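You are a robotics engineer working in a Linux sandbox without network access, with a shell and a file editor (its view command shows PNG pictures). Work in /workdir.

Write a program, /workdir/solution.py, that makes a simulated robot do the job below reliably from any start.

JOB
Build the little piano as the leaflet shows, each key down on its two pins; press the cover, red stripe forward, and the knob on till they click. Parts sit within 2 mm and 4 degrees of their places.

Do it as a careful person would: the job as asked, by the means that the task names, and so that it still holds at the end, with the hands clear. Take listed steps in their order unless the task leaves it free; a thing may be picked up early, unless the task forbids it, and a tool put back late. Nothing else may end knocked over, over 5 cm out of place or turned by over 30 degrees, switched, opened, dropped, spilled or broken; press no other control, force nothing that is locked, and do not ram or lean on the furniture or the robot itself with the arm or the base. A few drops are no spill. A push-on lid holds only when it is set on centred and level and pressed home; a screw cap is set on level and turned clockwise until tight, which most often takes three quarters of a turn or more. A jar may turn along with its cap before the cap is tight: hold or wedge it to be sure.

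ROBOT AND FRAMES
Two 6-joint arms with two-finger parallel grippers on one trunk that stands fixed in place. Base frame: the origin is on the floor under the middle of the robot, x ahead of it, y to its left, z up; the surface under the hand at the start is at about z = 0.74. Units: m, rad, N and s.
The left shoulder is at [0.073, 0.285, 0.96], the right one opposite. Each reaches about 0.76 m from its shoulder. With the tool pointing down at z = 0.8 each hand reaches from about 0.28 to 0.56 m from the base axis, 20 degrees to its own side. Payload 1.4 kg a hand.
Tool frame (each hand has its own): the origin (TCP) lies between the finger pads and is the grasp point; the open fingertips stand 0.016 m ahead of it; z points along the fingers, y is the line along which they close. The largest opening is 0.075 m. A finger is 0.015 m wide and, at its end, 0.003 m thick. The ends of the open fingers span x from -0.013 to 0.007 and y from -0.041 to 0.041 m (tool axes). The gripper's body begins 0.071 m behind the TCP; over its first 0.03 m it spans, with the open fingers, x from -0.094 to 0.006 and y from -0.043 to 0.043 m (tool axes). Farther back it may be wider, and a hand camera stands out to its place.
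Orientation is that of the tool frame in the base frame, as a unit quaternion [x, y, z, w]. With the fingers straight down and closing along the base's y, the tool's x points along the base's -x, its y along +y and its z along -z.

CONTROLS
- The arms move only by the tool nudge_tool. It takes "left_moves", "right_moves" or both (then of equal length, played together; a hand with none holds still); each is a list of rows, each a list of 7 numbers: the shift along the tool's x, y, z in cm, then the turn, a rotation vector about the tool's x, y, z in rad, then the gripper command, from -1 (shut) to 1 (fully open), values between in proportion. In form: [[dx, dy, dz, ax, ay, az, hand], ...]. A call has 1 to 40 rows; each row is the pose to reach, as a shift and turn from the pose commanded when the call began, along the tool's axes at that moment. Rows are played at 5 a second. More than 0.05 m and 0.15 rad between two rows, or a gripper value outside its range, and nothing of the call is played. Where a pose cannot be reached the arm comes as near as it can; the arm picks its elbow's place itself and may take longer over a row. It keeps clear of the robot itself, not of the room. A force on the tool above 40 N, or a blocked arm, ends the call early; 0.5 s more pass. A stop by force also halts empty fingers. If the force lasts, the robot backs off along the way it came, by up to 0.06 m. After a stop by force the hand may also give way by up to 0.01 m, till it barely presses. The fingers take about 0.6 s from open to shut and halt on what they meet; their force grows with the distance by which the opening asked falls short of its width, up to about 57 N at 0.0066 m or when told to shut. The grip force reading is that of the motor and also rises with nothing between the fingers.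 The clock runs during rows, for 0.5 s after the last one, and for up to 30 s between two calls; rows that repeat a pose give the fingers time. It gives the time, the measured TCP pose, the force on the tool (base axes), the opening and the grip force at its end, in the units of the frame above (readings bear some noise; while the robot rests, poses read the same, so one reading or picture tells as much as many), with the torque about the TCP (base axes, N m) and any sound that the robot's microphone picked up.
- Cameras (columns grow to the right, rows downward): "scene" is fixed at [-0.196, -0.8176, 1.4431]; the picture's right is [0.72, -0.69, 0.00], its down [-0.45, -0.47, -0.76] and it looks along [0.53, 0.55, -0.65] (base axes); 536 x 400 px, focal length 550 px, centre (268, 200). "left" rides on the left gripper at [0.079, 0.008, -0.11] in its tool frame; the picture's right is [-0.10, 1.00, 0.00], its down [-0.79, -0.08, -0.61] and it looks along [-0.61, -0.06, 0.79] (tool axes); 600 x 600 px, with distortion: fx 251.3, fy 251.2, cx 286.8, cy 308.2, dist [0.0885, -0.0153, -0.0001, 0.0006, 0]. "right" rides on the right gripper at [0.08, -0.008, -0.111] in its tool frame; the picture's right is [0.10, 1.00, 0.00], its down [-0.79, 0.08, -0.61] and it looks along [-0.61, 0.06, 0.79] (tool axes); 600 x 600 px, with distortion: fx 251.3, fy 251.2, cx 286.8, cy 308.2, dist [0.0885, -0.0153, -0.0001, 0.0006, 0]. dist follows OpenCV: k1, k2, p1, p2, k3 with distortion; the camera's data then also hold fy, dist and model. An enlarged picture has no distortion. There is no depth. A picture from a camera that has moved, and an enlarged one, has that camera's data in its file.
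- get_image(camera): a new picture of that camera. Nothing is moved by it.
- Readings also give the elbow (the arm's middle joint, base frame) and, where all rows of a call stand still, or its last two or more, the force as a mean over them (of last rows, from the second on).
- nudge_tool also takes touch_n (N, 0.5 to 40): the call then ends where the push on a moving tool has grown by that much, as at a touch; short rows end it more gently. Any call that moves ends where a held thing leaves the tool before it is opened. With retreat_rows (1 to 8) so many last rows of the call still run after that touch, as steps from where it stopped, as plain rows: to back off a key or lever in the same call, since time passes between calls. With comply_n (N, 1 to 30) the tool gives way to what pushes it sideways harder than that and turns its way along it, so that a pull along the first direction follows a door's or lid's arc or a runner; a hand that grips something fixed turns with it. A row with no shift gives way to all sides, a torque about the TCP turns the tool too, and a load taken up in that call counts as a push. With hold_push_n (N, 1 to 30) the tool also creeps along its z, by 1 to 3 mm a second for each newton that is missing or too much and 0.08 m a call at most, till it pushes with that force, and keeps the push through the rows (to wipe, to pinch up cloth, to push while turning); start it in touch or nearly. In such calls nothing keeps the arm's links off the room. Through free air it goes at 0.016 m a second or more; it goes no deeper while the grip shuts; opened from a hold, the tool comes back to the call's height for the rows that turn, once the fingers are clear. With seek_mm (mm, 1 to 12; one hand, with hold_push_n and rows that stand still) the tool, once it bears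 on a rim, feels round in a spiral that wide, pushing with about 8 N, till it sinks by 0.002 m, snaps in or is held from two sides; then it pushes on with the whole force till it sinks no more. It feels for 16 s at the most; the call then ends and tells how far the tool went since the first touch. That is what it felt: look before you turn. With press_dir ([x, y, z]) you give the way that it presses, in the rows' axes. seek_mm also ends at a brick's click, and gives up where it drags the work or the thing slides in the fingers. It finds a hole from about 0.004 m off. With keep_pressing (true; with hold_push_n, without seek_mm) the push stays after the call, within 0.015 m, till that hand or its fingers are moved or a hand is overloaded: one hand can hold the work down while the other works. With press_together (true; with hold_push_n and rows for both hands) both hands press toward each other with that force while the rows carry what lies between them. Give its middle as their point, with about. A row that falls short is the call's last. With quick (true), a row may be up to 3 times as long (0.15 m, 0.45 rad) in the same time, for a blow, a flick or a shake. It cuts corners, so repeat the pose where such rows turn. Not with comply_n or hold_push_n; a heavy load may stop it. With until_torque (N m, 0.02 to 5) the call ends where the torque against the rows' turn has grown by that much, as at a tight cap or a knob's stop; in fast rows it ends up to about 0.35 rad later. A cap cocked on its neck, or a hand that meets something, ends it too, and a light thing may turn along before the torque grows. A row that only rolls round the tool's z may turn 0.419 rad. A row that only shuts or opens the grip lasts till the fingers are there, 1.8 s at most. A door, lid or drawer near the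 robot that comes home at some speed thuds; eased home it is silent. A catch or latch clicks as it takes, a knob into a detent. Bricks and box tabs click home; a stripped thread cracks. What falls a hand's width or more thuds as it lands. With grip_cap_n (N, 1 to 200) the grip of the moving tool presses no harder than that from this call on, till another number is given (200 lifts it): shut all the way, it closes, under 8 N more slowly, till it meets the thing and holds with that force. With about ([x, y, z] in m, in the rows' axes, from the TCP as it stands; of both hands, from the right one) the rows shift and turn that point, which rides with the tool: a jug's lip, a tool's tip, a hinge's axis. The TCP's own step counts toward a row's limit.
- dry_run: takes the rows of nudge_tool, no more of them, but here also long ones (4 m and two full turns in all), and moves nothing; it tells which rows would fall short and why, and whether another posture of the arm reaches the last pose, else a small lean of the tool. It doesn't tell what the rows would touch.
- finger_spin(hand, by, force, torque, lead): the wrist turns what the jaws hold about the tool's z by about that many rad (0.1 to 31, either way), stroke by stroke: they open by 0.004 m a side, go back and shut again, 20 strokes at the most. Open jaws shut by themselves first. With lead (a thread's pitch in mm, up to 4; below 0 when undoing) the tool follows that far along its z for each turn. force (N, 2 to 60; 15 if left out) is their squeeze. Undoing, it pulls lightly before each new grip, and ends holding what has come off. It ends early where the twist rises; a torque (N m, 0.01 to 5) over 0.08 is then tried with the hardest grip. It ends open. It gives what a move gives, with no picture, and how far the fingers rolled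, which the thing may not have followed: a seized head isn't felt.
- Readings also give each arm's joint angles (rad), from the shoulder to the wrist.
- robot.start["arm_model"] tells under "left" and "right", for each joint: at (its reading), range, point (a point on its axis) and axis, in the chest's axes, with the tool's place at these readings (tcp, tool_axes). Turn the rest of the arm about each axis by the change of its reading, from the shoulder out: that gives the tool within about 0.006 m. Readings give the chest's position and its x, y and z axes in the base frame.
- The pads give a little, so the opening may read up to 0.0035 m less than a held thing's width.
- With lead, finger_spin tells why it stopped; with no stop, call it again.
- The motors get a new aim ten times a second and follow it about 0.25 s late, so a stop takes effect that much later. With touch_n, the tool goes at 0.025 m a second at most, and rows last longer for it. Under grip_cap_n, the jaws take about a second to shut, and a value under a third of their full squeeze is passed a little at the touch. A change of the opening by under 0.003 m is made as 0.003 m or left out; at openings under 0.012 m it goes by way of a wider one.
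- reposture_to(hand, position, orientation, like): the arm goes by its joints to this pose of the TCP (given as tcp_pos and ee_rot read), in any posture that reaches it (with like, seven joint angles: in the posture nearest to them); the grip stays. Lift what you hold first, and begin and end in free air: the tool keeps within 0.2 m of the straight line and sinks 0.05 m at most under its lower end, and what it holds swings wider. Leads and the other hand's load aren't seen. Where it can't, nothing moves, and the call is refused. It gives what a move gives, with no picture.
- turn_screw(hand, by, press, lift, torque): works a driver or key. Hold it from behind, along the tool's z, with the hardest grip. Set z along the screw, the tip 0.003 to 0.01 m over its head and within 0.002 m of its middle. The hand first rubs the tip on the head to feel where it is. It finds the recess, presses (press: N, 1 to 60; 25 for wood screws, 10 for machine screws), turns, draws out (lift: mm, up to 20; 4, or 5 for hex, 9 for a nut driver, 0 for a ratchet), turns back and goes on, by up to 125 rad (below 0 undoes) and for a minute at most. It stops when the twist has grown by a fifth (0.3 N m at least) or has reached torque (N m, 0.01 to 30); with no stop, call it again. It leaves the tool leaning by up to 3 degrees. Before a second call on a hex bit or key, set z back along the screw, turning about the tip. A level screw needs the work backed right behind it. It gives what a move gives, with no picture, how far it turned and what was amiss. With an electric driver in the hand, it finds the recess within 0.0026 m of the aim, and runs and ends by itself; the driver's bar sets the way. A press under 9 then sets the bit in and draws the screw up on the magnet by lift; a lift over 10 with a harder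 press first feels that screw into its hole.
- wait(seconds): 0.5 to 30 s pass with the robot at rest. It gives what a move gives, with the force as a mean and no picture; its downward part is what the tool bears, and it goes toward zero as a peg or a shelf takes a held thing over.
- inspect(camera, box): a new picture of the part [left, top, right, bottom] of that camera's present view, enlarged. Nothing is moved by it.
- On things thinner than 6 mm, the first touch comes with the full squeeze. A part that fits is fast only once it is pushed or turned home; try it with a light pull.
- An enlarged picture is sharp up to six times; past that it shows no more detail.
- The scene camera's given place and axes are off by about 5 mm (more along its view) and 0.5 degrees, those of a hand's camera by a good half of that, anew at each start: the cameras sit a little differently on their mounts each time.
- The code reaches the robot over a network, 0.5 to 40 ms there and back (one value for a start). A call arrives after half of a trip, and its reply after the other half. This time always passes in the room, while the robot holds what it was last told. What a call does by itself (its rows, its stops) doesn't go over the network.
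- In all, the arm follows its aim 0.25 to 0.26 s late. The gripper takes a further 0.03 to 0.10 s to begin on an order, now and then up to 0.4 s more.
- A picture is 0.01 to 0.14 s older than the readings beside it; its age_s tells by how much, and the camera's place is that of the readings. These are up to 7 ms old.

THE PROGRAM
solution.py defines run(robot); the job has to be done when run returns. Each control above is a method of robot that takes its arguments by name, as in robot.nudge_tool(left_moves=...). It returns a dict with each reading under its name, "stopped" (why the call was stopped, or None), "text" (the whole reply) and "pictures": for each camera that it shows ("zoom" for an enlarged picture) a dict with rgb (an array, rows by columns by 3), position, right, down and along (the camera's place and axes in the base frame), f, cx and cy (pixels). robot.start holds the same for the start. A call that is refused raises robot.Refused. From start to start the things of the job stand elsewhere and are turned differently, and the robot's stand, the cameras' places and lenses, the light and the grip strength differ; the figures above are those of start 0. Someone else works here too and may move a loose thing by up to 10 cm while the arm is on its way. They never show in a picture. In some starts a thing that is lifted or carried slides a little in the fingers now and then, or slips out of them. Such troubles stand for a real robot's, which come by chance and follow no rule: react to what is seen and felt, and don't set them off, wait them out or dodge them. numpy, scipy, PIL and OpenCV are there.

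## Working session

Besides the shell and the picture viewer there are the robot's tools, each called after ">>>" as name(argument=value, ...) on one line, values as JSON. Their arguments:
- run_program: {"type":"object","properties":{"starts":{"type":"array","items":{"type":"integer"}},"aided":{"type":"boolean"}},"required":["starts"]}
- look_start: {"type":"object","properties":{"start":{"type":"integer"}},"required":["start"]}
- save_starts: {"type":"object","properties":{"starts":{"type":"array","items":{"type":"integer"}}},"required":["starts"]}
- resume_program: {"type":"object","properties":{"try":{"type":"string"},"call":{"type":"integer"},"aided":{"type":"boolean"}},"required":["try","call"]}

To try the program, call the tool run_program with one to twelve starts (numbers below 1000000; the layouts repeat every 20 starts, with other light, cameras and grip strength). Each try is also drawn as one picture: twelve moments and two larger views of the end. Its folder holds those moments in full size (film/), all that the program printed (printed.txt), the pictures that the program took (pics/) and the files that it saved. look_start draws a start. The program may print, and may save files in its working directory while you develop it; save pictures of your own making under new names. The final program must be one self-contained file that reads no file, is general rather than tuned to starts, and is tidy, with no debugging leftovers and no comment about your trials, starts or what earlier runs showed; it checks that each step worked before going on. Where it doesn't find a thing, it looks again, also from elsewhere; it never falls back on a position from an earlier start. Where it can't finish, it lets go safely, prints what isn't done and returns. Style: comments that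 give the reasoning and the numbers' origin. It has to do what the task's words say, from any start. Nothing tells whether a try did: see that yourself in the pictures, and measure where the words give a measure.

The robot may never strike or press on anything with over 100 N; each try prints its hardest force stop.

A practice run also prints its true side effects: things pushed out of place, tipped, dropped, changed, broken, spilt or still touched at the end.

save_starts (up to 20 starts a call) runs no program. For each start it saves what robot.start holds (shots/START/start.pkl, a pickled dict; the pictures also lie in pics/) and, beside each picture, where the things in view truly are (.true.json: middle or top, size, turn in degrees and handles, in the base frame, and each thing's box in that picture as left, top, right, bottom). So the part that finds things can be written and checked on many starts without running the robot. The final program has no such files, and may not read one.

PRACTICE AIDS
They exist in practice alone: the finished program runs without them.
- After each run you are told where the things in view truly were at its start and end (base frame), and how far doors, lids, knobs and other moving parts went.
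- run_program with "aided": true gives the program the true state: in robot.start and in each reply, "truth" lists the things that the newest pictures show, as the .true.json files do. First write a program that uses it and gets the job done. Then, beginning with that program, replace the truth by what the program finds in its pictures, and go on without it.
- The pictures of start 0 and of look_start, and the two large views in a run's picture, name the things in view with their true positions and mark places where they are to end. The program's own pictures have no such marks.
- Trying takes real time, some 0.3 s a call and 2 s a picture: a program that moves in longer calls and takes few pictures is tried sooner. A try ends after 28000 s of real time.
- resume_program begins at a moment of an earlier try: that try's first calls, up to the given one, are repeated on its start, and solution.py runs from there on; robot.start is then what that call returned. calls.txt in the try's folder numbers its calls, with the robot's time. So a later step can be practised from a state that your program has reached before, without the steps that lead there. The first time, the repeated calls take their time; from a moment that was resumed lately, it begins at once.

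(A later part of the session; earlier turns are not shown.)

```bash
cd /workdir; cat src/i_work.py
```

```text
# ----------------------------------------------------------------------------------------
# Handling
# ----------------------------------------------------------------------------------------

TIP = np.array([[0, 0, FINGERTIP]])
TIP_CORNERS = np.array([(x, 0, z) for x, z in ((6, 16), (-4.4, 16), (-11.7, 8.7))])
RIM_SEEN = 0.11             # contrast of a rim under a key; shadows alone stay below 0.1
PRESS = 28.                 # N; push fits need up to 30, and the arm presses a little harder than told
# The bed is dragged by a cheek: hold, width, cost, and the key that would leave no room for a finger.
HANDLES = [((-117.4, 14, 20), 44.8, 0., 0), ((101.4, 14, 20), 12.8, 1., 7)]


def squared(grasp, part):
    """The grasp once the pads have drawn the part to their middle and set it square."""
    y = part.short_axis * np.sign(part.short_axis @ grasp[:3, 1])
    z = unit(grasp[:3, 2] - y * (y @ grasp[:3, 2]))
    return pose(np.array([np.cross(y, z), y, z]).T, grasp[:3, 3] - y * (y @ grasp[:3, 3]))


def hole_errors(part, T):
    """Where each hole is, from where it belongs; T is the part's pose from its seat."""
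    return apply(T, part.holes) - part.holes


class Worker(Planner):
    # -- the bed

    def track_bed(self, view, others=(), pictures=None):
        """Measures the bed from nearby; False if it is not where it was."""
        pivot = apply(inv(self.bed), view.arm.tool[:3, 3]) * [1, 1, 0] + [0, 0, KEY_LEVEL]

        def refined(guess):
            spread = [3, 3, 2, .008, .008, .015]
            return view.fit(self.piano, guess, spread, others, WIDE[1:], pivot=pivot, pictures=pictures)

        fit = refined(self.bed)
        if fit.score < 0.7:         # from another posture it may have seemed to lie a centimetre off
            starts = [shift(x, y) for x, y in product((0, -9, 9), repeat=2)]
            rough = view.fit(self.piano, self.bed, [12, 12, 3, .01, .01, .06], others, WIDE, starts, pivot)
            fit = max(fit, refined(rough.pose), key=lambda fit: fit.score)
        log('   bed', fit.shares * 100, brief(inv(self.bed) @ fit.pose))  #D
        keep('bed', view, pictures or [view.picture], len(self.piano), self.bed, fit.pose, fit.score, view.arm.part and view.arm.part.name, view.arm.grasp)  #D
        if fit.score > FAIR:
            self.bed = fit.pose
        return fit.score > FAIR

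    def bed_path(self, goal):
        """Poses that lead the bed to goal. It is turned where its corners (154 mm out) have room."""
        start, end = apply(self.bed, BED_MIDDLE), apply(goal, BED_MIDDLE)
        yaw = yaw_of(self.bed)
        angle = wrap(yaw_of(goal) - yaw)
        stops = [(*start, yaw), (*end, yaw + angle)]
        if abs(angle) > 15 * DEG:
            y = np.concatenate([seen.outline[:, 1] for seen in self.loose])
            right, left = y[y < start[1]].max(initial=-1e3) + 180, y[y > start[1]].min(initial=1e3) - 180
            between = np.clip(end[1], right, left) if right < left else (left + right) / 2
            hub = max(end[0], self.near + 135), between, end[2]
            stops[1:1] = [(*hub, yaw), (*hub, yaw + angle)]
        path = []
        for a, b in zip(np.array(stops), np.array(stops[1:])):
            count = math.ceil(max(np.linalg.norm(b[:2] - a[:2]) / 10, abs(b[3] - a[3]) / 0.07, 1))
            path += [flat(*a + (b - a) * (i + 1) / count) @ shift(*-BED_MIDDLE) for i in range(count)]
        return path

    def best_stroke(self, path, clearance):
        """The arm and grasp that carry the bed farthest along path, with the width there and that part of path.

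        The hand keeps clearance from the robot's body.
        """
        options = []
        handles = [handle for *handle, key in HANDLES if key >= len(self.piano) - 1]
        for arm, (hold, width, cost), heading, pitch in product(self.arms, handles, (90 * DEG, -90 * DEG), PITCHES[:5]):
            grasp = grasp_pose(hold, heading, pitch)
            clear = takewhile(lambda T: arm.clearance(T @ grasp) > clearance, [self.bed] + path)
            strains = list(takewhile(math.isfinite, (self.strain(arm, T @ grasp) for T in clear)))
            if len(strains) > 2:
                cost += (pitch / 0.3) ** 2 + np.mean(strains)
                if len(strains) <= len(path):       # a further stroke will be needed
                    cost += 12 - 8 * len(strains) / len(path)
                options.append((cost, arm, grasp, width, path[:len(strains) - 1]))
        return min(options, key=lambda option: option[0])[1:] if options else None

    def drag_bed(self, arm, grasp, width, path):
        """One stroke along path. The bed slides on its feet."""
        log('stroke', arm.side, width, brief(grasp), len(path), len(path))  #D
        self.go(arm, shift(z=HOVER) @ self.bed @ grasp)
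        arm.jaws(width + 18)
        before = self.bed
        if not self.track_bed(View(arm)) or np.linalg.norm(untwist(inv(before) @ self.bed)[:3]) > 15:
            return
        arm.settle(shift(z=20) @ self.bed @ grasp, TIP, (3, 4), 3)
        arm.glide(self.bed @ grasp, 4.)
        arm.jaws(0)
        if abs(arm.width - width + 1.5) < 4:
            grasp = inv(self.bed) @ arm.tool
            arm.play([arm.joints(T @ grasp) for T in path + path[-1:]])
            for _ in range(3):          # the soft arm trails under the bed's friction
                if arm.halted:
                    break
                tip, aim = apply(arm.tool, TIP)[0], apply(path[-1] @ grasp, TIP)[0]
                lag, angle = np.clip(aim - tip, -15, 15)[:2], yaw_of(path[-1] @ grasp @ inv(arm.tool))
                log('   lag', lag, angle / DEG, arm.reply[arm.side + '_wrist_force'])  #D
                arm.play([arm.solve(flat(*tip[:2] + lag, 0, 0.7 * angle) @ shift(*-tip[:2]) @ arm.command)[0]] * 3)
            arm.play([arm.q] * 3)
            self.bed = path[-1]
        arm.jaws(width + 14)
        arm.glide(shift(z=30) @ arm.tool, 6.)
        self.rise(arm, CLEAR_HEIGHT)

    def place_bed(self):
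        """Turns the bed to face the robot, where both arms reach it well."""
        cost, clearance = self.bed_costs(STEPS[len(self.piano) - 1:]), 15
        for _ in range(6):
            least, goal = self.best_bed_pose(cost)
            log('bed at', brief(self.bed), cost(self.bed), 'goal', brief(goal), least)  #D
            stroke = cost(self.bed) > least + 1.5 and self.best_stroke(self.bed_path(goal), clearance)
            if not stroke:
                break
            before = self.bed
            self.drag_bed(*stroke)
            self.seek_bed()
            if np.abs(self.bed - before)[:2].max() < 8 and abs(yaw_of(inv(before) @ self.bed)) < 5 * DEG:
                clearance += 15     # the robot may not have let its hand come that close
        self.placed = apply(self.bed, BED_MIDDLE)

    # -- picking up

    def see_again(self, way):
        """Looks at the part that the hand hovers over. False if it no longer lies as it did."""
        seen, view = way.seen, View(way.arm)
        again = view.examine(seen.part, seen.pose, self.obstacles, (0, -6, 6))
        # A glossy sharp may fit only fairly well; that will do where it is found in the expected place.
        stayed = again.score > FAIR and np.linalg.norm(again.middle - seen.middle) < 5
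        if again.score < GOOD and not stayed:       # from another posture it may have seemed to lie a centimetre off
            guesses = [seen.pose @ shift(*side * seen.part.short_axis) for side in (-12, 0, 12)]
            rough = max((view.fit_lying(seen.part, T, self.obstacles, (0, -10, 10)) for T in guesses),
                        key=lambda tried: tried.score)
            again = view.examine(seen.part, rough.pose, self.obstacles, (0, -6, 6))
        log('   again', again.score, again.lead, brief(inv(seen.pose) @ again.pose), again.pose[2, 3])  #D
        if again.score < GOOD and not stayed:
            seen.views = 0
            return False
        same_way = seen.part.round or again.pose[:3, 1] @ seen.pose[:3, 1] > 0
        if not same_way and again.lead < seen.lead / 2:
            again.pose, same_way = reversed_pose(seen.part, again.pose), True
        seen.pose, seen.lead = again.pose, max(seen.lead, again.lead)
        if seen.part not in PUSH_FITS:
            seen.rim = view.rim_contrast(seen.part, seen.pose)
            log('   rim', seen.rim)  #D
        return same_way

    def see_closer(self, way):
        """A last look from just above the part, which takes out what the arm erred on its way down."""
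        seen, part, view = way.seen, way.seen.part, View(way.arm)
        pictures = [view.close_up(apply(seen.pose, part.shape.corners))]
        starts = view.likely_slips(pictures[0], seen.pose, part.middle, 0.01)[:1] if part is SHARP else [np.eye(4)]
        spread = np.r_[1.5 + 2.5 * part.long_axis[:2], 1.5, .005, .005, 1e-3 if part.round else .01]
        reaches = WIDE[1:] if part in WHITES else NARROW
        fit = view.fit(part.body, seen.pose, spread, self.obstacles, reaches, starts, part.middle, pictures)
        log('   closer', fit.score, brief(inv(seen.pose) @ fit.pose))  #D
        keep('closer', view, pictures, seen.part.name, seen.pose, fit.pose, fit.score)  #D
        if fit.score > FAIR:
            seen.pose = fit.pose
        return fit.shares.max() > FAIR      # its sides are still where they were

    def let_go(self, arm, room):
        """Opens the fingers by room and lifts them off the part."""
        arm.part = None
        arm.jaws(arm.gripped + 2 + room)        # the pads have given by about 2 mm
        arm.glide(shift(z=30) @ arm.tool, 4.)

    def pick(self, way):
        """Picks a part up; False if that failed."""
        arm, seen, part = way.arm, way.seen, way.seen.part
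        room = np.clip(self.finger_room(seen) - 6, 7, 20)       # a finger is up to 6 mm thick there
        log('pick', part.name, way.note, 'room', room)  #D
        self.go(arm, shift(z=HOVER) @ way.pick)
        arm.jaws(part.width + room)
        if not self.see_again(way):
            return False
        above = shift(z=part.high[2] - part.hold[2] + 5)
        arm.settle(above @ way.pick, TIP, (room / 6, 4), 4)
        if not self.see_closer(way):
            return False
        if seen.rim > RIM_SEEN and seen.prised < RIM / 3:
            self.prise(way, seen.pose)
            return False
        for tolerance in (1.8, 2.3, math.inf):
            arm.glide(way.pick, 3.)
            log('   at pick', (apply(arm.tool, TIP) - apply(way.pick, TIP))[0])  #D
            if arm.halted:
                seen.refused = arm.clearance(way.pick)
                arm.glide(shift(z=30) @ arm.tool, 4.)
                return False
            if abs((apply(arm.tool, TIP) - apply(way.pick, TIP))[0, 2]) < tolerance:
                break
            arm.glide(above @ way.pick, 4.)
            arm.settle(above @ way.pick, TIP, (room / 6, 2), 3)
        grasp = squared(inv(way.pick @ inv(way.approach)) @ arm.tool, part)
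        if way.slant:
            arm.jaws(part.width + 0.5)      # tips the part square to the pads before they press hard
        arm.take(part, grasp)
        log('   width', arm.width, brief(grasp))  #D
        if not -5 < arm.width - part.width < 2.5:
            self.let_go(arm, room)
            self.lose(seen)
            return False
        gripped = arm.tool
        arm.glide(shift(z=25) @ gripped, 4.)
        if self.tray_hangs(way):
            arm.glide(gripped, 4.)
            self.let_go(arm, room)
            self.prise(way, gripped @ inv(grasp))
            return False
        self.loose.remove(seen)
        return True

    def tray_hangs(self, way):
        """Whether a rim that ran under the key's rear hole is still there now that the key is lifted."""
        arm, seen = way.arm, way.seen
        if seen.rim < RIM_SEEN or seen.prised > 5:
            return False
        steps = View(arm).rim_steps(seen.part, arm.tool @ inv(arm.grasp), 55)
        log('   hangs', seen.rim, np.linalg.norm(steps, axis=2).max(1) * 100)  #D
        return np.linalg.norm(steps, axis=2).max() > 0.6 * seen.rim

    def prise(self, way, T):
        """Works a key at T up off the rim that is wedged in its rear hole.

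        The fingertips stand on the rim and grip it there. Rolled about one of them, it comes up
        by about 3 mm, and the tray feels no pull.
        """
        arm, part = way.arm, way.seen.part

        def rolled(tool, side, angle):
            pivot = pose(T[:3, :3], apply(tool, TIP)[0]) @ shift(side * (part.width / 2 + 3))
            return pivot @ turn(y=side * angle) @ inv(pivot) @ tool

        def room(option):
            return min(0.7, *(arm.margin(rolled(*option, angle)) for angle in (0, 0.6)))

        tools = [T @ grasp_pose((0, REAR_PIN, RIM), 90 * DEG, pitch) for pitch in PITCHES[:3]]
        tool, side = max(product(tools, (-1, 1)), key=room)
        log('   prise', brief(inv(T) @ tool), side, [round(arm.margin(rolled(tool, side, a)), 2) for a in (0, 0.6)])  #D
        arm.settle(shift(z=17) @ tool, TIP, (1.5, 3), 3)
        arm.glide(shift(z=-7) @ tool, 3.)
        arm.take(part, inv(T) @ arm.tool)
        tool = arm.tool
        log('   on rim', apply(inv(T) @ tool, TIP), arm.width)  #D
        lead = np.zeros(2)          # against the soft arm's drift, which would drag the tray
        for angle, height in ((0.2, -4), (0.4, -4), (0.6, -4), (0.6, 6), (0.4, 6), (0.2, 6), (0, 6), (0, 4)):
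            goal = rolled(tool, side, angle)
            arm.glide(shift(*lead, height) @ goal)
            lead += 0.5 * (apply(goal, TIP) - apply(arm.tool, TIP))[0, :2]
        self.let_go(arm, 9)
        way.seen.prised += 1

    def fit_held(self, view, pictures):
        """Measures how the part sits in the fingers. It can slide along them and swing between them."""
        arm, part = view.arm, view.arm.part
        guess, pivot = arm.tool @ inv(arm.grasp), apply(arm.grasp, (0, 0, 10))
        along, across = part.long_axis, part.short_axis

        def spread(slide, sink, swing):
            return np.r_[0.6 + slide * along + (0, 0, sink), 0.01 + swing * across[:2], 1e-3 if part.round else 0.01]

        if part is SHARP:
            fits = [view.fit(part.body, guess, spread(6, 1, 0.05), (), (3, 2, 2), [start], pivot, pictures[1:])
                    for start in view.likely_slips(pictures[1], guess, pivot, 0.45)[:4]]
            fit = max(fits, key=lambda fit: fit.support.prod())
        else:
            fit = view.fit(part.body, guess, spread(1.5, 0.5, 0.007), self.obstacles, WIDE[1:],
                           pivot=pivot, pictures=pictures)
            log('   held', fit.shares * 100, fit.support, brief(inv(guess) @ fit.pose))  #D
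            if fit.score < 0.65:
                starts = [shift(*pivot) @ turn(*angle * across) @ shift(*slide * along - pivot)
                          for angle in (0, 0.1, -0.1, 0.2, -0.2, 0.35, -0.35) for slide in (0, 6, -6)]
                moved = view.fit(part.body, guess, spread(8, 3, 0.2), self.obstacles, WIDE[1:], starts, pivot, pictures)
                fit = moved if moved.shares.sum() > fit.shares.sum() + 0.25 else fit      # chance gains less
        log('   hold', fit.shares * 100, fit.support, brief(inv(guess) @ fit.pose))  #D
        keep('held', view, pictures, part.name, guess, fit.pose, fit.score)  #D
        if fit.score > FAIR:
            arm.grasp = inv(fit.pose) @ arm.tool
        return fit.score > FAIR

    def set_down(self, arm, spot):
        """Lays the held part down on spot. False if something is in the way there."""
        T = spot.pose @ arm.grasp
        log('set down', brief(spot.pose))  #D
        self.go(arm, shift(z=HOVER) @ T)
        clutter = View(arm).clutter(spot)
        log('   clutter', len(clutter))  #D
        if len(clutter) > 15:
            self.clutter += clutter
            return False
        arm.settle(shift(z=20) @ T, TIP, (3, 4), 2)
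        arm.glide(shift(z=-1) @ T)
        if arm.tool[2, 3] > T[2, 3] + 7:
            self.clutter.append(spot.middle[:2])
            self.rise(arm, CLEAR_HEIGHT)
            return False
        lying = arm.tool @ inv(arm.grasp)
        spot.pose, spot.views = flat(*lying[:2, 3], spot.pose[2, 3], yaw_of(lying)), 2
        self.loose.append(spot)
        self.let_go(arm, 12)
        return True

    def put_aside(self, arm):
        """Lays the held part down on the nearest free spot within reach."""
        held = Sighting(arm.part, arm.tool @ inv(arm.grasp), 1.)
        relief, hand = self.relief(), hand_points(arm.width + 14)

        def cost(spot):
            T = spot.pose @ arm.grasp
            in_the_way = max(0., -relief.gaps(apply(T, hand), True).min()) + 1.5 * (spot.pose[2, 3] < LEVEL)
            return self.strain(arm, T) + 0.002 * np.linalg.norm(spot.middle - held.middle) + in_the_way

        for _ in range(6):
            spot = min(self.spots(held, behind=True), key=cost, default=None)
            if spot and cost(spot) < 12 and self.set_down(arm, spot):
                return spot
        raise Stuck("there is no room to lay the %s down" % arm.part.name)

    # -- putting in

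    def over(self, arm, seat, height):
        """The tool's pose that holds its part height above seat."""
        return self.bed @ seat @ shift(z=height) @ arm.grasp

    def within_reach(self, arm, seat):
        """Whether the held part can be put in. Leaning by over 35 degrees, the hand would meet the piano."""
        poses = [self.over(arm, seat, height) for height in (0, 40)]
        return min(map(arm.margin, poses)) > 0 and -poses[0][2, 2] > math.cos(35 * DEG)

    def hover(self, arm, seat):
        """Where the held part is looked at. A sharp shows best against the white of E and F."""
        height = HOVER - 10
        if arm.part is SHARP:
            eye = apply(arm.grasp, arm.mount[:3, 3])
            front = SHARP.low[1] + (SHARP.low[1] - eye[1]) * (height - KEY_HEIGHT) / eye[2]
            T = self.over(arm, shift(-PITCH, -54 - front, KEY_LEVEL), height)
            if arm.margin(T) > 0:
                return T
        return self.over(arm, seat, height)

    def measure(self, arm, seat, refit=True):
        """The held part's hole errors, with it and the bed seen in the same pictures.

        None if either is not seen.
        """
        view, corners = View(arm), arm.part.shape.corners
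        pictures = [view.picture, view.close_up(apply(arm.tool @ inv(arm.grasp), corners[corners[:, 1] > -45]))]
        if not self.track_bed(view, arm.load, pictures):
            self.rise(arm, CLEAR_HEIGHT)
            self.seek_bed()
            return None
        if refit and not self.fit_held(view, pictures):
            return None
        errors = hole_errors(arm.part, inv(self.bed @ seat) @ arm.tool @ inv(arm.grasp))
        log('  holes', errors.ravel())  #D
        return errors

    def line_up(self, arm, seat):
        """Brings the holes right over their pins, whose points catch within about 1.5 mm."""
        part = arm.part
        height = part.pins.max() + 4
        for n in range(8):
            if not self.within_reach(arm, seat):
                return False
            arm.settle(self.over(arm, seat, height), apply(inv(arm.grasp), part.holes), (0.5 if n else 2.5, 1.5), 4)
            errors = None if arm.halted else self.measure(arm, seat, part is not SHARP)
            if errors is None:
                return False
            aside, above = np.linalg.norm(errors[:, :2], axis=1).max(), np.abs(errors[:, 2] - height).max()
            if aside < 0.7 + 0.07 * n and above < 2.5:
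                return True
        return False

    def lower(self, arm, seat):
        """Slides the part down its pins as far as the fingers have room. True if it is on all of them."""
        part = arm.part
        height = max(0., part.beside + 0.7 - seat[2, 3] - apply(arm.grasp, TIP_CORNERS)[:, 2].min())
        arm.glide(self.over(arm, seat, height))
        log('   glide', height, hole_errors(part, inv(self.bed @ seat) @ arm.tool @ inv(arm.grasp)).ravel(), arm.reply[arm.side + '_wrist_force'])  #D
        errors = self.measure(arm, seat, part is not SHARP)
        if part in PUSH_FITS and errors is not None and errors[:, 2].max() > height + 4.5:
            arm.press(12., seek_mm=4)       # their holes are tight, so it feels round for them
            log('   sought', arm.clicks)  #D
            if arm.clicks:
                return True
            errors = self.measure(arm, seat)
        if errors is None:
            return False
        # A pin that is not yet well inside its hole has to be right under it.
        allowed = np.where(errors[:, 2] < part.pins - 3, 2.5, 1.5)
        return (errors[:, 2] < height + 4.5).all() and (np.linalg.norm(errors[:, :2], axis=1) < allowed).all()

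    def insert(self, arm, seat):
        """Brings the held part onto its pins. If it catches, it is tried again a little to the side."""
        for dx, dy in ((0, 0), (0, 0), (0, 1.2), (0, -1.2), (0.8, 0), (-0.8, 0)):
            aim = seat @ shift(dx, dy)
            if arm.halted or not self.within_reach(arm, seat):
                return False
            self.go(arm, self.hover(arm, seat))
            if self.measure(arm, seat) is not None and self.line_up(arm, aim):
                if self.lower(arm, aim):
                    return True
                arm.glide(shift(z=25) @ arm.tool, 3.)
        return False

    # -- making sure

    def feel(self, arm, part, seat, grasp, point, force=0.):
        """How high a point of a part's top stands above its place, felt with shut fingertips.

        They are aimed 6 mm too low, which makes some 4 N; with force they then press that hard.
        """
        T = self.bed @ seat @ pose(grasp[:3, :3], (*point[:2], part.high[2])) @ shift(z=-FINGERTIP)
        arm.jaws(0)
        if np.linalg.norm((apply(arm.tool, TIP) - apply(T, TIP))[0, :2]) > 4:
            self.go(arm, shift(z=35) @ T)
            arm.settle(shift(z=20) @ T, TIP, (2, 3), 3)
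        lowest = apply(T, TIP_CORNERS)[:, 2].min() - apply(T, TIP)[0, 2]
        arm.glide(shift(z=-6 - lowest) @ T, 3.)
        if force:
            arm.press(force)
        height = apply(inv(self.bed @ seat) @ arm.tool, TIP_CORNERS)[:, 2].min() - part.high[2]
        log('  felt', height, arm.clicks, arm.reply[arm.side + '_wrist_force'])  #D
        arm.glide(shift(z=25) @ arm.tool, 6.)
        return height

    def seat_part(self, arm, seat):
        """Lets go of the part that is on its pins and sees it home.

        None if it is home, else how high it has stayed above its seat.
        """
        part, grasp = arm.part, arm.grasp
        if part not in PUSH_FITS:
            self.let_go(arm, 7)
            height = self.feel(arm, part, seat, grasp, (0, apply(grasp, TIP)[0, 1]))
            return None if abs(height) < 2.5 else height        # on a pin's point it stands 5 mm or more higher
        if not arm.clicks:
            arm.press(PRESS)
        log('  pressed', arm.clicks, hole_errors(part, inv(self.bed @ seat) @ arm.tool @ inv(grasp)).ravel())  #D
        self.let_go(arm, 7)
        for point in [*part.holes * 0.8, part.hold]:
            if not arm.clicks:
                height = self.feel(arm, part, seat, grasp, point, PRESS + 2)
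        return None if arm.clicks or height < 1.5 else height

    def take_back(self, arm, part, grasp, T):
        """Grips a part that has stayed on top of its pins, at about T, and lifts it off."""
        arm.jaws(part.width + 9)
        arm.settle(shift(z=25) @ T @ grasp, TIP, (1.5, 3), 3)
        arm.glide(T @ grasp, 3.)
        if not arm.take(part, squared(inv(T) @ arm.tool, part)):
            arm.part, arm.gripped = part, part.width
            raise Slipped
        arm.glide(shift(z=30) @ arm.tool, 3.)

    def put_in(self, arm, seat):
        """Puts the held part in its seat; failing that, it is laid aside."""
        part, arm.clicks = arm.part, 0
        for _ in range(3):
            if not self.insert(arm, seat):
                break
            grasp = arm.grasp
            height = self.seat_part(arm, seat)
            if height is None:
                return True
            self.take_back(arm, part, grasp, self.bed @ seat @ shift(z=max(height, 0)))
        self.put_aside(arm)
        return False

    def fetch(self, part, seat):
        """One try at bringing a part to its seat, if need be by way of a new grasp; True if it is home."""
        if np.linalg.norm(apply(self.bed, BED_MIDDLE) - self.placed) > 30:      # at first, or once it has been moved
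            self.place_bed()
        target, spot = self.bed @ seat, None
        way = min((self.best_way(self.ways_to_pick(seen), target) for seen in self.sightings(part)),
                  key=lambda option: option[0])[1]
        if way is None:
            way, spot = self.best_detour(self.sightings(part)[0], target)
        if way is None:
            raise Stuck("the %s cannot be brought to its place" % part.name)
        if not self.pick(way):
            return False
        if not spot:
            return self.put_in(way.arm, seat)
        if not self.set_down(way.arm, spot):
            self.put_aside(way.arm)
        return False
```

```bash
cd /workdir; cat src/j_fallen.py src/k_build.py src/l_run.py
```

```text
# ----------------------------------------------------------------------------------------
# Finding a part that has fallen and may lie any way up, on anything
# ----------------------------------------------------------------------------------------

def unlikeness(tones, paint):
    """0 for tones that a paint can show, from deep shade to a lamp's glare, and 1 for quite other ones."""
    colour, side = divmod(int(paint), 2)
    shades, glares = ((0.25, 1.3), (0.2, 1.)), (-15, 0, 15, 35) + (60, 100) * (colour == BOARD)
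    if colour in (GLOSS, CAP, BLACK):
        shades, glares = ((0.3, 3.), (0.2, 2.)), (0,)
    elif colour == WHITE:
        shades, glares = ((0.45, 1.2), (0.18, 0.75)), (0,)
    shown = tone(np.maximum([shade * COLOURS[colour] + glare for shade in np.geomspace(*shades[side], 20)
                             for glare in glares], 0))
    hues = 0.14 if colour in (GLOSS, CAP) else 0.11 + 0.25 * np.linalg.norm(shown[:, 1:], axis=1).mean()
    tolerance = np.array([0.35, hues, hues])
    return np.minimum(cKDTree(shown / tolerance).query(tones / tolerance, distance_upper_bound=1)[0], 1) ** 2


def unlike_floor(tones, floor, reach):
    """The same for the floor, which is whatever a quarter of the floor pixels at reach around look like."""
    padded = np.pad(np.where(floor[..., None], tones, 9), ((reach, reach), (reach, reach), (0, 0)), constant_values=9)
    costs = []
    for angle in np.arange(16) * math.pi / 8:
        x, y = round(reach * (1 + math.cos(angle))), round(reach * (1 + math.sin(angle)))
        step = tones - padded[y:y + len(tones), x:x + len(tones)]
        step[..., 0] -= np.clip(step[..., 0], -0.4, 0.15)       # shadows
        costs.append(((step / (0.35, 0.14, 0.14)) ** 2).sum(2))
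    return np.minimum(np.sort(costs, axis=0)[3], 1)


class Evidence:
    """By how much each of a part's paints explains a view better than the known things do."""

    CELLS, SPAN = 380, 1.1          # a grid over the picture, and the tangent of half its angle

    def __init__(self, view, part, known):
        self.camera, ticks = view.camera, np.linspace(-self.SPAN, self.SPAN, self.CELLS)
        rays = np.stack(np.meshgrid(ticks, ticks, [1.]), -1)[:, :, 0]
        depth, paint = (a.reshape(rays.shape[:2]) for a in cast(view.blockers(known), rays.reshape(-1, 3)))
        pixels = view.picture.pixels(rays)
        tones, inside = tone(view.picture.colours(pixels)), view.picture.inside(pixels, 2)
        tones[..., 1:] = cv2.GaussianBlur(tones[..., 1:], (0, 0), 1.)       # dark hues drown in grain
        tones[..., 1:] -= 0.6 * np.median(tones[inside & (paint // 2 == GRIPPER)], axis=0)[1:]     # they are about grey
        self.depth = depth * (inside & (paint // 2 != GRIPPER))
        expected = unlike_floor(tones, inside & (paint == 2 * FLOOR), round(10 + 1.2 * np.sort(part.size)[1]))
        for p in np.unique(paint[paint != 2 * FLOOR]):
            expected[paint == p] = unlikeness(tones[paint == p], p)
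        self.gains = np.zeros((2 * len(COLOURS), *paint.shape), np.float32)
        colours = list(dict.fromkeys(solid[3][0] // 2 for solid in part.shape.solids))
        for colour, side in product(colours, (0, 1)):
            gain = expected - unlikeness(tones, 2 * colour + side)
            if colour == STRIPE or colour >= NOTE:      # small, but it tells which way is up
                gain += 2 * (gain - self.gains[2 * colours[0] + side])
            self.gains[2 * colour + side] = gain

    def at(self, points, paints, slack):
        """The gains at points that lie no more than slack behind the known things."""
        points = apply(inv(self.camera), points)
        cells = (points[..., :2] / np.maximum(points[..., 2:], 1) / self.SPAN + 1) * (self.CELLS - 1) / 2
        x, y = np.moveaxis(np.clip(cells + 0.5, 0, self.CELLS - 1).astype(int), -1, 0)
        return self.gains[paints, y, x] * (points[..., 2] < self.depth[y, x] + slack)


def skin(part):
    """Some 1000 points spread over a part, with their normals and colours, as seen along its six axes."""
    step, rows = math.sqrt(part.size @ np.roll(part.size, 1) / 600), []
    for x, y in ((0, 0), (180, 0), (90, 0), (-90, 0), (0, 90), (0, -90)):
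        T = shift(z=5000) @ turn(x * DEG, y * DEG) @ shift(*-part.middle)
        ticks = [((np.arange(n) + 0.5) / n - 0.5) * size for size in np.abs(T[:2, :3]) @ part.size
                 for n in [round(size / step)]]
        grid = np.stack(np.meshgrid(*ticks, [5000.]), -1).reshape(-1, 3)
        depth, paint = cast([(part.shape, T)], grid)
        points = apply(inv(T), grid * depth[:, None] / 5000)
        rows.append(np.c_[points, np.tile(-T[2, :3], (len(grid), 1)), paint // 2][paint > 1])
    rows = np.vstack(rows)
    if part.round:      # its wall is met by two of the six looks, which share the weight
        wall = np.abs(rows[:, 5]) < 0.5
        rows[wall, 3:5] = rows[wall, :2] / np.abs(rows[wall, :2]).sum(1, keepdims=True)
    return rows[:, :3], rows[:, 3:6], rows[:, 6].astype(int)


class Hunt:
    """The search for a part's pose in several views of point."""

    def __init__(self, part, views, known, point):
        self.part, self.views, self.point, self.relief = part, views, point, Relief(known)
        self.evidence = [Evidence(view, part, known) for view in views]
        self.points, self.normals, self.colours = skin(part)
        self.random = np.random.default_rng(0)

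    def gains(self, evidence, poses):
        """For each pose, the mean gain over the part's outline in one view."""
        turns = poses[:, :3, :3].transpose(0, 2, 1)
        points, normals = self.points @ turns + poses[:, None, :3, 3], self.normals @ turns
        facing = np.maximum(normals @ unit(evidence.camera[:3, 3] - points.mean(1))[..., None], 0)[..., 0]
        gains = evidence.at(points, 2 * self.colours + (normals[..., 2] < 0.5), 3)
        return (facing * gains).sum(1) / (len(self.points) / 4)

    def merit(self, poses):
        """The gain in all views, less a cost for floating above the known things or being sunk in them."""
        gaps = self.relief.gaps(self.points @ poses[:, :3, :3].transpose(0, 2, 1) + poses[:, None, :3, 3])
        floating, sunk = np.maximum(np.quantile(gaps, 0.1, axis=1) - 4, 0), np.maximum(-gaps - 1, 0).mean(1)
        return np.mean([self.gains(e, poses) for e in self.evidence], axis=0) - 0.005 * floating - 0.1 * sunk

    def align(self, T):
        """Takes out the few millimetres by which the views disagree on a part at T."""
        ticks = np.arange(-3, 3.1, 0.5)
        for evidence in self.evidence:
            moves = np.array([shift(*evidence.camera[:3, :2] @ xy) for xy in product(ticks, ticks)])
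            merits = self.gains(evidence, moves @ T) - 0.002 * (moves[:, :3, 3] ** 2).sum(1)
            evidence.camera = inv(moves[merits.argmax()]) @ evidence.camera

    def knob_axis(self, middle):
        """The knob fills about the same room any way up, but its outline's widths tell its axis."""
        x, y = np.meshgrid(*[np.arange(-22, 22.1, 0.5)] * 2)
        axes, misfits, r = Rotation.random(3000, self.random).as_matrix(), 0., np.hypot(x, y)
        for view in self.views:
            sight = pose(view.camera[:3, :3], middle)
            ray = unit(apply(inv(view.camera), middle))
            sight = sight @ turn(-ray[1], ray[0])
            hues = tone(view.picture.colours(view.pixels(apply(sight, np.dstack([x, y, 0 * x])))))[..., 1:]
            inner, outer = np.median(hues[r < 6], axis=0), np.median(hues[r > 18], axis=0)
            alike = np.linalg.norm(hues - inner, axis=2) < np.linalg.norm(outer - inner) / 2
            knob = (cv2.morphologyEx(alike.astype(np.uint8), cv2.MORPH_OPEN, np.ones((7, 7))) > 0) & (r < 18) | (r < 1)
            ways = np.array([(math.cos(a), math.sin(a), 0) for a in np.arange(12) * 15 * DEG])
            along = np.abs(axes[:, :, 2] @ sight[:3, :3] @ ways.T)
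            widths = KNOB.width * np.sqrt(1 - along ** 2) + KNOB.size[2] * along
            misfits += np.minimum(np.var(np.ptp(np.c_[x[knob], y[knob]] @ ways[:, :2].T, axis=0) - widths, axis=1), 6)
        return axes[misfits.argmin()]

    def knob_pose(self, middle):
        """Of the two ways along that axis, the one that has the hole in the underside."""
        centre, merit = pose(self.knob_axis(middle), middle), 0.
        poses = [centre @ turn(x=angle) @ shift(*-KNOB.middle) for angle in (0, math.pi)]
        for (view, evidence), (sign, T) in product(zip(self.views, self.evidence), zip((1, -1), poses)):
            facing = unit(T[:3, 3] - view.camera[:3, 3]) @ T[:3, 2]
            if facing > 0.3:
                darkness = view.hole_darkness(view.picture, view.camera @ inv(evidence.camera) @ T, 1.4)
                merit += sign * facing * (darkness - 0.07)
        log('   hole', merit)  #D
        return poses[int(merit < 0)]

    def climb(self, T, scale, rounds):
        """Improves T by trying random moves and keeping the mean of the best. Gives (merit, pose)."""
        spread = scale * np.r_[3 + 5 * self.part.long_axis, 0.05 + 0.3 * self.part.long_axis]
        centre = shift(*self.part.middle)
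        for _ in range(rounds):
            moves = self.random.normal(size=(60, 6)) * spread
            best = moves[np.argsort(self.merit(T @ centre @ [twist(move) for move in moves] @ inv(centre)))[-10:]]
            T, spread = T @ centre @ twist(best.mean(0)) @ inv(centre), (spread + best.std(0)) / 2
        return self.merit(T[None])[0], T

    def ways_round(self, T):
        """The poses in which the part fills about the same room as at T."""
        centre = shift(*self.part.middle)
        return [T @ centre @ turn(z=end) @ turn(*roll * self.part.long_axis) @ inv(centre)
                for end in (0, math.pi) for roll in np.arange(4) * 90 * DEG]

    def bars(self, far):
        """Rough poses: along the two lines, no farther out than far, that have the part's colour best."""
        paint = 2 * np.bincount(self.colours).argmax()

        def gain(points):
            gains = [np.maximum(e.at(points, paint, -4), e.at(points, paint + 1, -4)) for e in self.evidence]
            return np.mean(gains, axis=0) * (points[..., 2] > TABLE)

        ticks, count = np.arange(-150, 150, 4.), 6000
        grid = np.stack(np.meshgrid(ticks, ticks, np.arange(5, 80, 4.)), -1).reshape(-1, 3) + (*self.point[:2], TABLE)
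        grid = grid[grid[:, 0] < far]
        seeds = self.random.choice(grid[np.argsort(gain(grid))[-600:]], count)
        angles = self.random.uniform(0, math.pi, count), self.random.normal(0, 0.12, count)
        turns = Rotation.from_euler("ZY", np.transpose(angles)).as_matrix()
        along = turns[:, :, 0] * self.part.size.max()
        middles = seeds + along * self.random.uniform(-0.45, 0.45, (count, 1))
        scores = gain(middles[:, None] + along[:, None] * np.linspace(-0.47, 0.47, 20)[:, None]).mean(1)
        first = scores.argmax()
        apart = np.linalg.norm(np.cross(middles - middles[first], turns[first, :, 0]), axis=1) > 15
        along_x = turn(z=-self.part.heading) @ shift(*-self.part.middle)
        return [pose(turns[i], middles[i]) @ along_x for i in (first, np.where(apart, scores, -1).argmax())]

    def best(self, bars):
        tried = sorted((self.climb(T, 1., 9) for bar in bars for T in self.ways_round(bar)), key=lambda t: -t[0])
        tried = [self.climb(T, 0.5, 14) for _, T in tried[:4]]
        self.tried = sorted(tried, key=lambda t: -t[0])  #D
        return max(tried, key=lambda t: t[0])


# ----------------------------------------------------------------------------------------
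# Bringing a fallen part back, and the job as a whole
# ----------------------------------------------------------------------------------------

FOUND = 0.24                # share of a part's outline that nothing else explains; chance mostly gives less
ALL_SIDES = ((0, 0, 0), (0.9, 0.45, 0), (-0.9, -0.45, 0), (0, 0, 0.65), (1.5, 0, -0.5))    # roll, slant, lean
LEAN_LIMITS = -33 * DEG, 40 * DEG       # of pitch; beyond them the hand's body or camera nears the table
HANDS_APART = 45.           # along a part that both hands hold: a finger's reach along it, and some to spare


class Hold:
    """A grasp on any side of a part, at place along its length. Roll turns it about that; 0 is from above.

    The fingertips reach sink beyond the middle of the part's cross-section.
    """

    def __init__(self, part, place, roll, heading, pitch=0., sink=3.):
        self.part, self.place, self.roll, self.heading, self.pitch = part, place, roll, heading, pitch
        axis = part.long_axis
        corners = np.vstack([c for c, *_ in part.shape.solids if (c @ axis).min() - 10 < place < (c @ axis).max() + 10])
        middle = (corners.min(0) + corners.max(0)) / 2
        self.middle = shift(*middle + axis * (place - middle @ axis))
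        self.grasp = self.middle @ turn(*roll * axis) @ grasp_pose((0, 0, 0), heading, pitch) @ shift(z=sink)
        self.width = np.ptp(corners @ self.grasp[:3, 1])

    def slanted(self, angle):
        return self.middle @ turn(*angle * self.part.long_axis) @ inv(self.middle) @ self.grasp


def headings(part):
    return part.heading + (np.arange(24) * 15 * DEG if part.round else np.array([0, math.pi]))


def holds_on(part):
    """All holds worth trying, each with a cost. The knob is held by its wall, from any direction."""
    if part.round:
        choices = product([0], [0], headings(part), np.arange(-175, 180, 10) * DEG, (3, 0))
    else:
        choices = product((0, -0.15, 0.15, -0.3, 0.3), np.arange(4) * 90 * DEG, headings(part), PITCHES, (3, 0, -4))
    for offset, roll, heading, pitch, sink in choices:
        place = (part.middle + offset * part.size) @ part.long_axis
        awry = 4 * abs(pitch) if part.round else (pitch / 0.3) ** 2 + 3 * (roll != 0)
        yield awry + (offset / 0.25) ** 2 + 0.4 * (3 - sink), Hold(part, place, roll, heading, pitch, sink)


class Builder(Worker):
    def locate(self, part, point):
        """The pose of a part that lies any way up within 150 mm of point, or None."""
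        for _ in range(3):
            views = [view for view in (self.look_at(point, 270., *angles) for angles in ALL_SIDES) if view]
            if len(views) < 2:
                return None
            hunt = Hunt(part, views, self.known + self.phantoms, point)
            merit, T = hunt.best(hunt.bars(self.far + 40))
            log('hunt', part.name, len(views), point, merit, brief(T))  #D
            for view in views: keep('hunt', view, [view.picture], part.name, point, T, self.bed, len(self.piano), [(s.part.name, s.pose) for s in self.loose if s.views > 1])  #D
            if merit < FOUND / 2:
                return None
            point, before = apply(T, part.middle), point
            if np.linalg.norm(point[:2] - before[:2]) < 40:     # else it is seen better from elsewhere
                break
        hunt.align(T)
        merit, T = hunt.best([T])
        log('located', merit, apply(T, part.middle), T[2, :3] * 100, ['%.2f/%d' % (m, np.linalg.norm(untwist(inv(T) @ P)[3:]) / DEG) for m, P in hunt.tried])  #D
        if merit < FOUND:
            return None
        return hunt.knob_pose(apply(T, part.middle)) if part.round else T

    def fell_home(self, part, seat, T):
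        """Whether a part found at T is in its seat. Off its pins, it could not lie as low as it is felt to."""
        errors = hole_errors(part, inv(self.bed @ seat) @ T)
        if np.abs(errors).max() > 7 or tilt_of(T) > 20 * DEG:
            return False
        grasps = [grasp_on(part, backward, pitch) for pitch in PITCHES for backward in range(1 + (part is COVER))]
        arm, grasp = min(product(self.arms, grasps), key=lambda way: self.strain(way[0], self.bed @ seat @ way[1]))
        force, slack = (PRESS + 2, 1.5) if part in PUSH_FITS else (0., 2.5)
        return all(abs(self.feel(arm, part, seat, grasp, point, force)) < slack for point in 0.7 * part.holes)

    def lies_free(self, part, T):
        """Whether a part at T is upright on the floor, with room for the fingers all round."""
        around = np.vstack([part.outline + (dx, dy, 6) for dx, dy in product((-15, 0, 15), repeat=2)])
        on_floor = tilt_of(T) < 15 * DEG and T[2, 3] < LEVEL + 5
        return on_floor and self.relief().gaps(apply(T, around) + (0, 0, 6)).min() > 0

    def best_hold(self, part, T):
        """The arm, hold, tool pose and opening with which the fingers best get at a part at T, or None.

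        They may come in up to 24 degrees askew, since the pads set the part square as they shut.
        """
        relief, options = self.relief(), []
        for cost, hold in holds_on(part):
            for slant in (0,) if part.round else np.array([0, 12, -12, 24, -24]) * DEG:
                tool = T @ hold.slanted(slant)
                lean = math.acos(-tool[2, 2]) if not part.round else 2 * abs(tool[2, 1])
                if -tool[2, 2] > math.cos(42 * DEG):
                    askew = (slant / 0.3) ** 2 + (lean / 0.4) ** 2
                    options.append((cost + askew + self.random.random(), hold, slant, tool))
        best = (20., None)
        for cost, hold, slant, tool in sorted(options, key=lambda option: option[0]):
            if cost > best[0]:
                break
            for room in (22, 14, 8):
                opening = hold.width + room + 15 * abs(slant)
                points = hand_points(opening)
                gaps = relief.gaps(apply(tool, np.vstack([points - (0, 0, back) for back in (0, 15, 30)])), True)
                tight = 0.08 * (22 - room) + max(0., 1 - gaps.min()) ** 2
                for arm in self.arms:
                    way = cost + tight + self.strain(arm, tool), arm, hold, tool, opening
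                    best = min(best, way, key=lambda way: way[0])
        if best[1]: log('hold', best[0], best[1].side, best[2].place, np.degrees([best[2].roll, best[2].heading, best[2].pitch]), best[3][:3, 2] * 100, best[2].width, best[4])  #D
        return best[1] and best[1:]

    def push_out(self, part, T):
        """Shoves a part at T toward free room with the shut fingertips."""
        relief, hand, middle = self.relief(), hand_points(0), apply(T, part.middle)
        points = apply(T, skin(part)[0])
        around = np.vstack([points + (dx, dy, 0) for dx, dy in product((-18, 0, 18), repeat=2)])

        def hindrance(move):
            met = max(np.mean(relief.gaps(points + t * move) < -4) for t in np.linspace(0, 1, 8))
            outside = max(0., self.near + 20 - (middle + move)[0], (middle + move)[0] - self.far)
            return (10 * met + np.mean(relief.gaps(around + move) < -4) + 0.02 * outside
                    + 0.0005 * np.linalg.norm(move) + 0.02 * self.random.random())

        options = []
        for angle in yaw_of(T @ turn(z=part.heading)) + np.arange(24) * 15 * DEG:
            local = apply(inv(flat(*middle, angle)), points)
            behind = apply(flat(*middle, angle), (local[np.abs(local[:, 1]) < 8, 0].min() - 16, 0, 0))
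            for length in (30, 60, 90):
                move = apply(turn(z=angle), (length, 0, 0))
                hindered, stroke = 30 * hindrance(move), np.linspace(0, move * (1 + 10 / length), 9)
                for heading, pitch in product(np.arange(4) * 90 * DEG, PITCHES[:3]):
                    start = grasp_pose(behind, angle + heading, pitch)
                    gap = relief.gaps(apply(start, hand) + stroke[:, None], True).min()
                    for arm in self.arms:
                        strain = self.strain(arm, start) + self.strain(arm, shift(*stroke[-1]) @ start)
                        options.append((hindered + max(0., 3 - gap) ** 2 + 3 * abs(pitch) + strain, arm, start, stroke))
        cost, arm, start, stroke = min(options, key=lambda option: option[0])
        log('push', middle, brief(start), stroke[-1], arm.side, cost)  #D
        if cost > 50:
            raise Stuck("the %s has fallen where the fingers cannot get at it" % part.name)
        self.go(arm, shift(z=HOVER) @ start)
        arm.jaws(0)
        arm.settle(shift(z=25) @ start, TIP, (1.5, 3), 3)
        for move in stroke[::2]:
            arm.glide(shift(*move) @ start, 3.)
            log('   pushed', (apply(arm.tool, TIP) - move - apply(start, TIP))[0], arm.reply[arm.side + '_wrist_force'])  #D
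            if np.linalg.norm(apply(arm.tool, TIP) - move - apply(start, TIP)) > 8:      # it has met something heavier
                break
        arm.glide(shift(z=30) @ arm.tool, 4.)
        self.lose(Sighting(part, shift(*move) @ T, 0.))

    def grip(self, arm, hold, tool):
        """Moves in along the fingers to the pose tool and shuts them. False if they meet nothing."""
        arm.glide(tool, 3.)
        log('   at hold', brief(inv(tool) @ arm.tool), arm.halted)  #D
        off = (inv(tool) @ arm.tool)[:3, 3] * (1, 0, 1)
        arm.jaws(hold.width + 1)        # sets the part square before the pads press hard
        return arm.take(hold.part, hold.grasp @ shift(*off))

    def best_meeting(self, giver, hold):
        """A pose between the arms for the held part, and a hold from its top for the other hand there."""
        taker, part = self.other(giver), hold.part
        place = hold.place + math.copysign(HANDS_APART, part.middle @ part.long_axis - hold.place)
        holds, best = [Hold(part, place, 0., heading) for heading in headings(part)], (0.25, None, None)
        for rotation, z in product(Rotation.random(4000, self.random).as_matrix(), (950, 1020)):
            T = pose(rotation, (330, 0, z)) @ inv(hold.middle)
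            given = T @ giver.grasp
            if given[2, 2] > 0.2 or giver.margin(given) < best[0]:
                continue
            for other in holds:
                taken = T @ other.grasp
                apart = (taken - given)[1, 2] * np.sign(giver.base[1])      # each wrist stays on its own side
                room = min(giver.margin(given), taker.margin(taken), taker.margin(taken @ shift(z=-60)), apart - 0.7)
                if room > best[0] and taken[2, 2] < 0.2:
                    best = room, T, other
        log('meeting', best[0], best[1] is not None and [(best[1] @ G)[:3, 2] * 100 for G in (giver.grasp, best[2].grasp)])  #D
        return best[1:]

    def hand_over(self, giver, hold):
        """The other hand takes the held part from its top. Gives its hold, or None if it missed."""
        taker, (T, new) = self.other(giver), self.best_meeting(giver, hold)
        if T is None:
            return None
        self.park(taker)
        self.rise(giver, CLEAR_HEIGHT + 70)
        giver.move(T @ giver.grasp)
        taker.jaws(new.width + 26)
        tool = giver.tool @ inv(giver.grasp) @ new.grasp
        taker.move(tool @ shift(z=-110))
        taker.move(tool @ shift(z=-40), 15.)
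        keep('meet', View(taker), [taker.picture()], hold.part.name, giver.tool @ inv(giver.grasp))  #D
        leaver = giver if self.grip(taker, new, tool) else taker
        log('   taken', taker.width, giver.reply[giver.side + '_wrist_force'], taker.reply[taker.side + '_wrist_force'])  #D
        leaver.part = None
        leaver.jaws(55)
        leaver.glide(leaver.tool @ shift(z=-60), 5.)
        self.park(leaver)
        return new if leaver is giver else None

    def retrieve(self, part, T):
        """Picks up a part that lies at T and lays it on a free spot, as nearly upright as may be.

        A key or the cover is righted by changing hands. The knob is picked with the hand leaning
        one way and set down with it leaning the other, and tips the rest of the way by itself.
        """
        way = self.best_hold(part, T)
        if not way:
            self.push_out(part, T)
            return
        arm, hold, tool, opening = way
        self.go(arm, shift(z=40) @ tool @ shift(z=-28))
        arm.jaws(opening)
        arm.settle(tool @ shift(z=-28), TIP, (1.5, 3), 3)
        if not self.grip(arm, hold, tool):
            arm.jaws(opening)
            arm.glide(tool @ shift(z=-30), 4.)
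            self.lose(Sighting(part, T, 0.))
            self.phantoms.append((part.shape, T))
            return
        log('   gripped', arm.width)  #D
        arm.glide(shift(z=35) @ arm.tool, 4.)
        as_seen = abs(arm.width - hold.width) < 4
        taken = as_seen and hold.roll and self.hand_over(arm, hold)
        if taken:
            arm, hold = self.other(arm), taken
        upright = Hold(part, hold.place, 0., hold.heading, np.clip(hold.pitch, *LEAN_LIMITS)).grasp
        lowest = apply(upright @ inv(arm.grasp), part.shape.corners)[:, 2].min()
        arm.grasp = shift(z=-lowest - 1.5) @ upright        # as if it were upright, with its lowest point as its base
        spot = self.put_aside(arm)
        spot.lead = 0.
        if hold.roll or part.round or not as_seen:      # a new look has to show how it has come to lie
            self.lose(spot)

    def find_again(self, part, seat):
        """Seeks a part that is not where it was, and makes it fit to be picked. True if it is in its seat."""
        wanted = [part] * (len(self.sightings(part)) + 1)
        places = [seen.middle[:2] for seen in self.loose[::-1] if seen.part is part and seen.views < 2][:3]
        fallen, self.fallen = self.fallen, False
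        for points in (places, self.table):
            if not (fallen and points is places) and self.seek(wanted, points):
                return False
            T = next((T for T in (self.locate(part, point) for point in points) if T is not None), None)
            if T is None:
                continue
            if self.fell_home(part, seat, T):
                return True
            if not (self.lies_free(part, T) and self.seek(wanted, [apply(T, part.middle)[:2]])):
                self.retrieve(part, T)
            return False
        if not self.phantoms:
            raise Stuck("the %s is not to be found" % part.name)
        self.phantoms = []
        return False

    def add(self, part, seat):
        """One step of the leaflet."""
        self.clutter, self.phantoms = [], []
        for _ in range(24):
            try:
                step = self.fetch if self.sightings(part) and not self.fallen else self.find_again
                if step(part, seat):
                    self.piano.append((part.shape, seat))
                    return
            except Slipped:
                arm = next(arm for arm in self.arms if arm.part)
                log('SLIPPED', brief(arm.tool))  #D
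                lost, arm.part = Sighting(part, arm.tool @ inv(arm.grasp), 0.), None
                for seen in self.sightings(part):
                    if np.linalg.norm(seen.middle - lost.middle) < 35:      # it was only just being lifted
                        self.lose(seen)
                self.lose(lost)
                arm.jaws(max(arm.width, arm.gripped + 8))
                self.rise(arm, CLEAR_HEIGHT)
                arm.jaws(FULL_OPENING)
        raise Stuck("the %s would not go in" % part.name)

    def withdraw(self):
        """Lays down whatever is still held, and takes both hands away from the work."""
        for arm in self.arms:
            if arm.part:
                with suppress(Stuck, Slipped):
                    self.put_aside(arm)
                arm.part = None
            arm.jaws(max(arm.width, 30))
            self.park(arm)


def run(robot):
    worker = Builder(robot)
    try:
        worker.calibrate()
        worker.take_stock()
        for part, seat in STEPS:
            worker.add(part, seat)
        print("The piano is built.")
    except Exception as trouble:        # whatever it is, the hands still have to let go safely
        left = [part.name for part, _ in STEPS[len(worker.piano) - 1:]]
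        print("Stopped: %s. Not put on: %s." % (trouble, ", ".join(left)))
    with suppress(robot.Refused):
        worker.withdraw()
```

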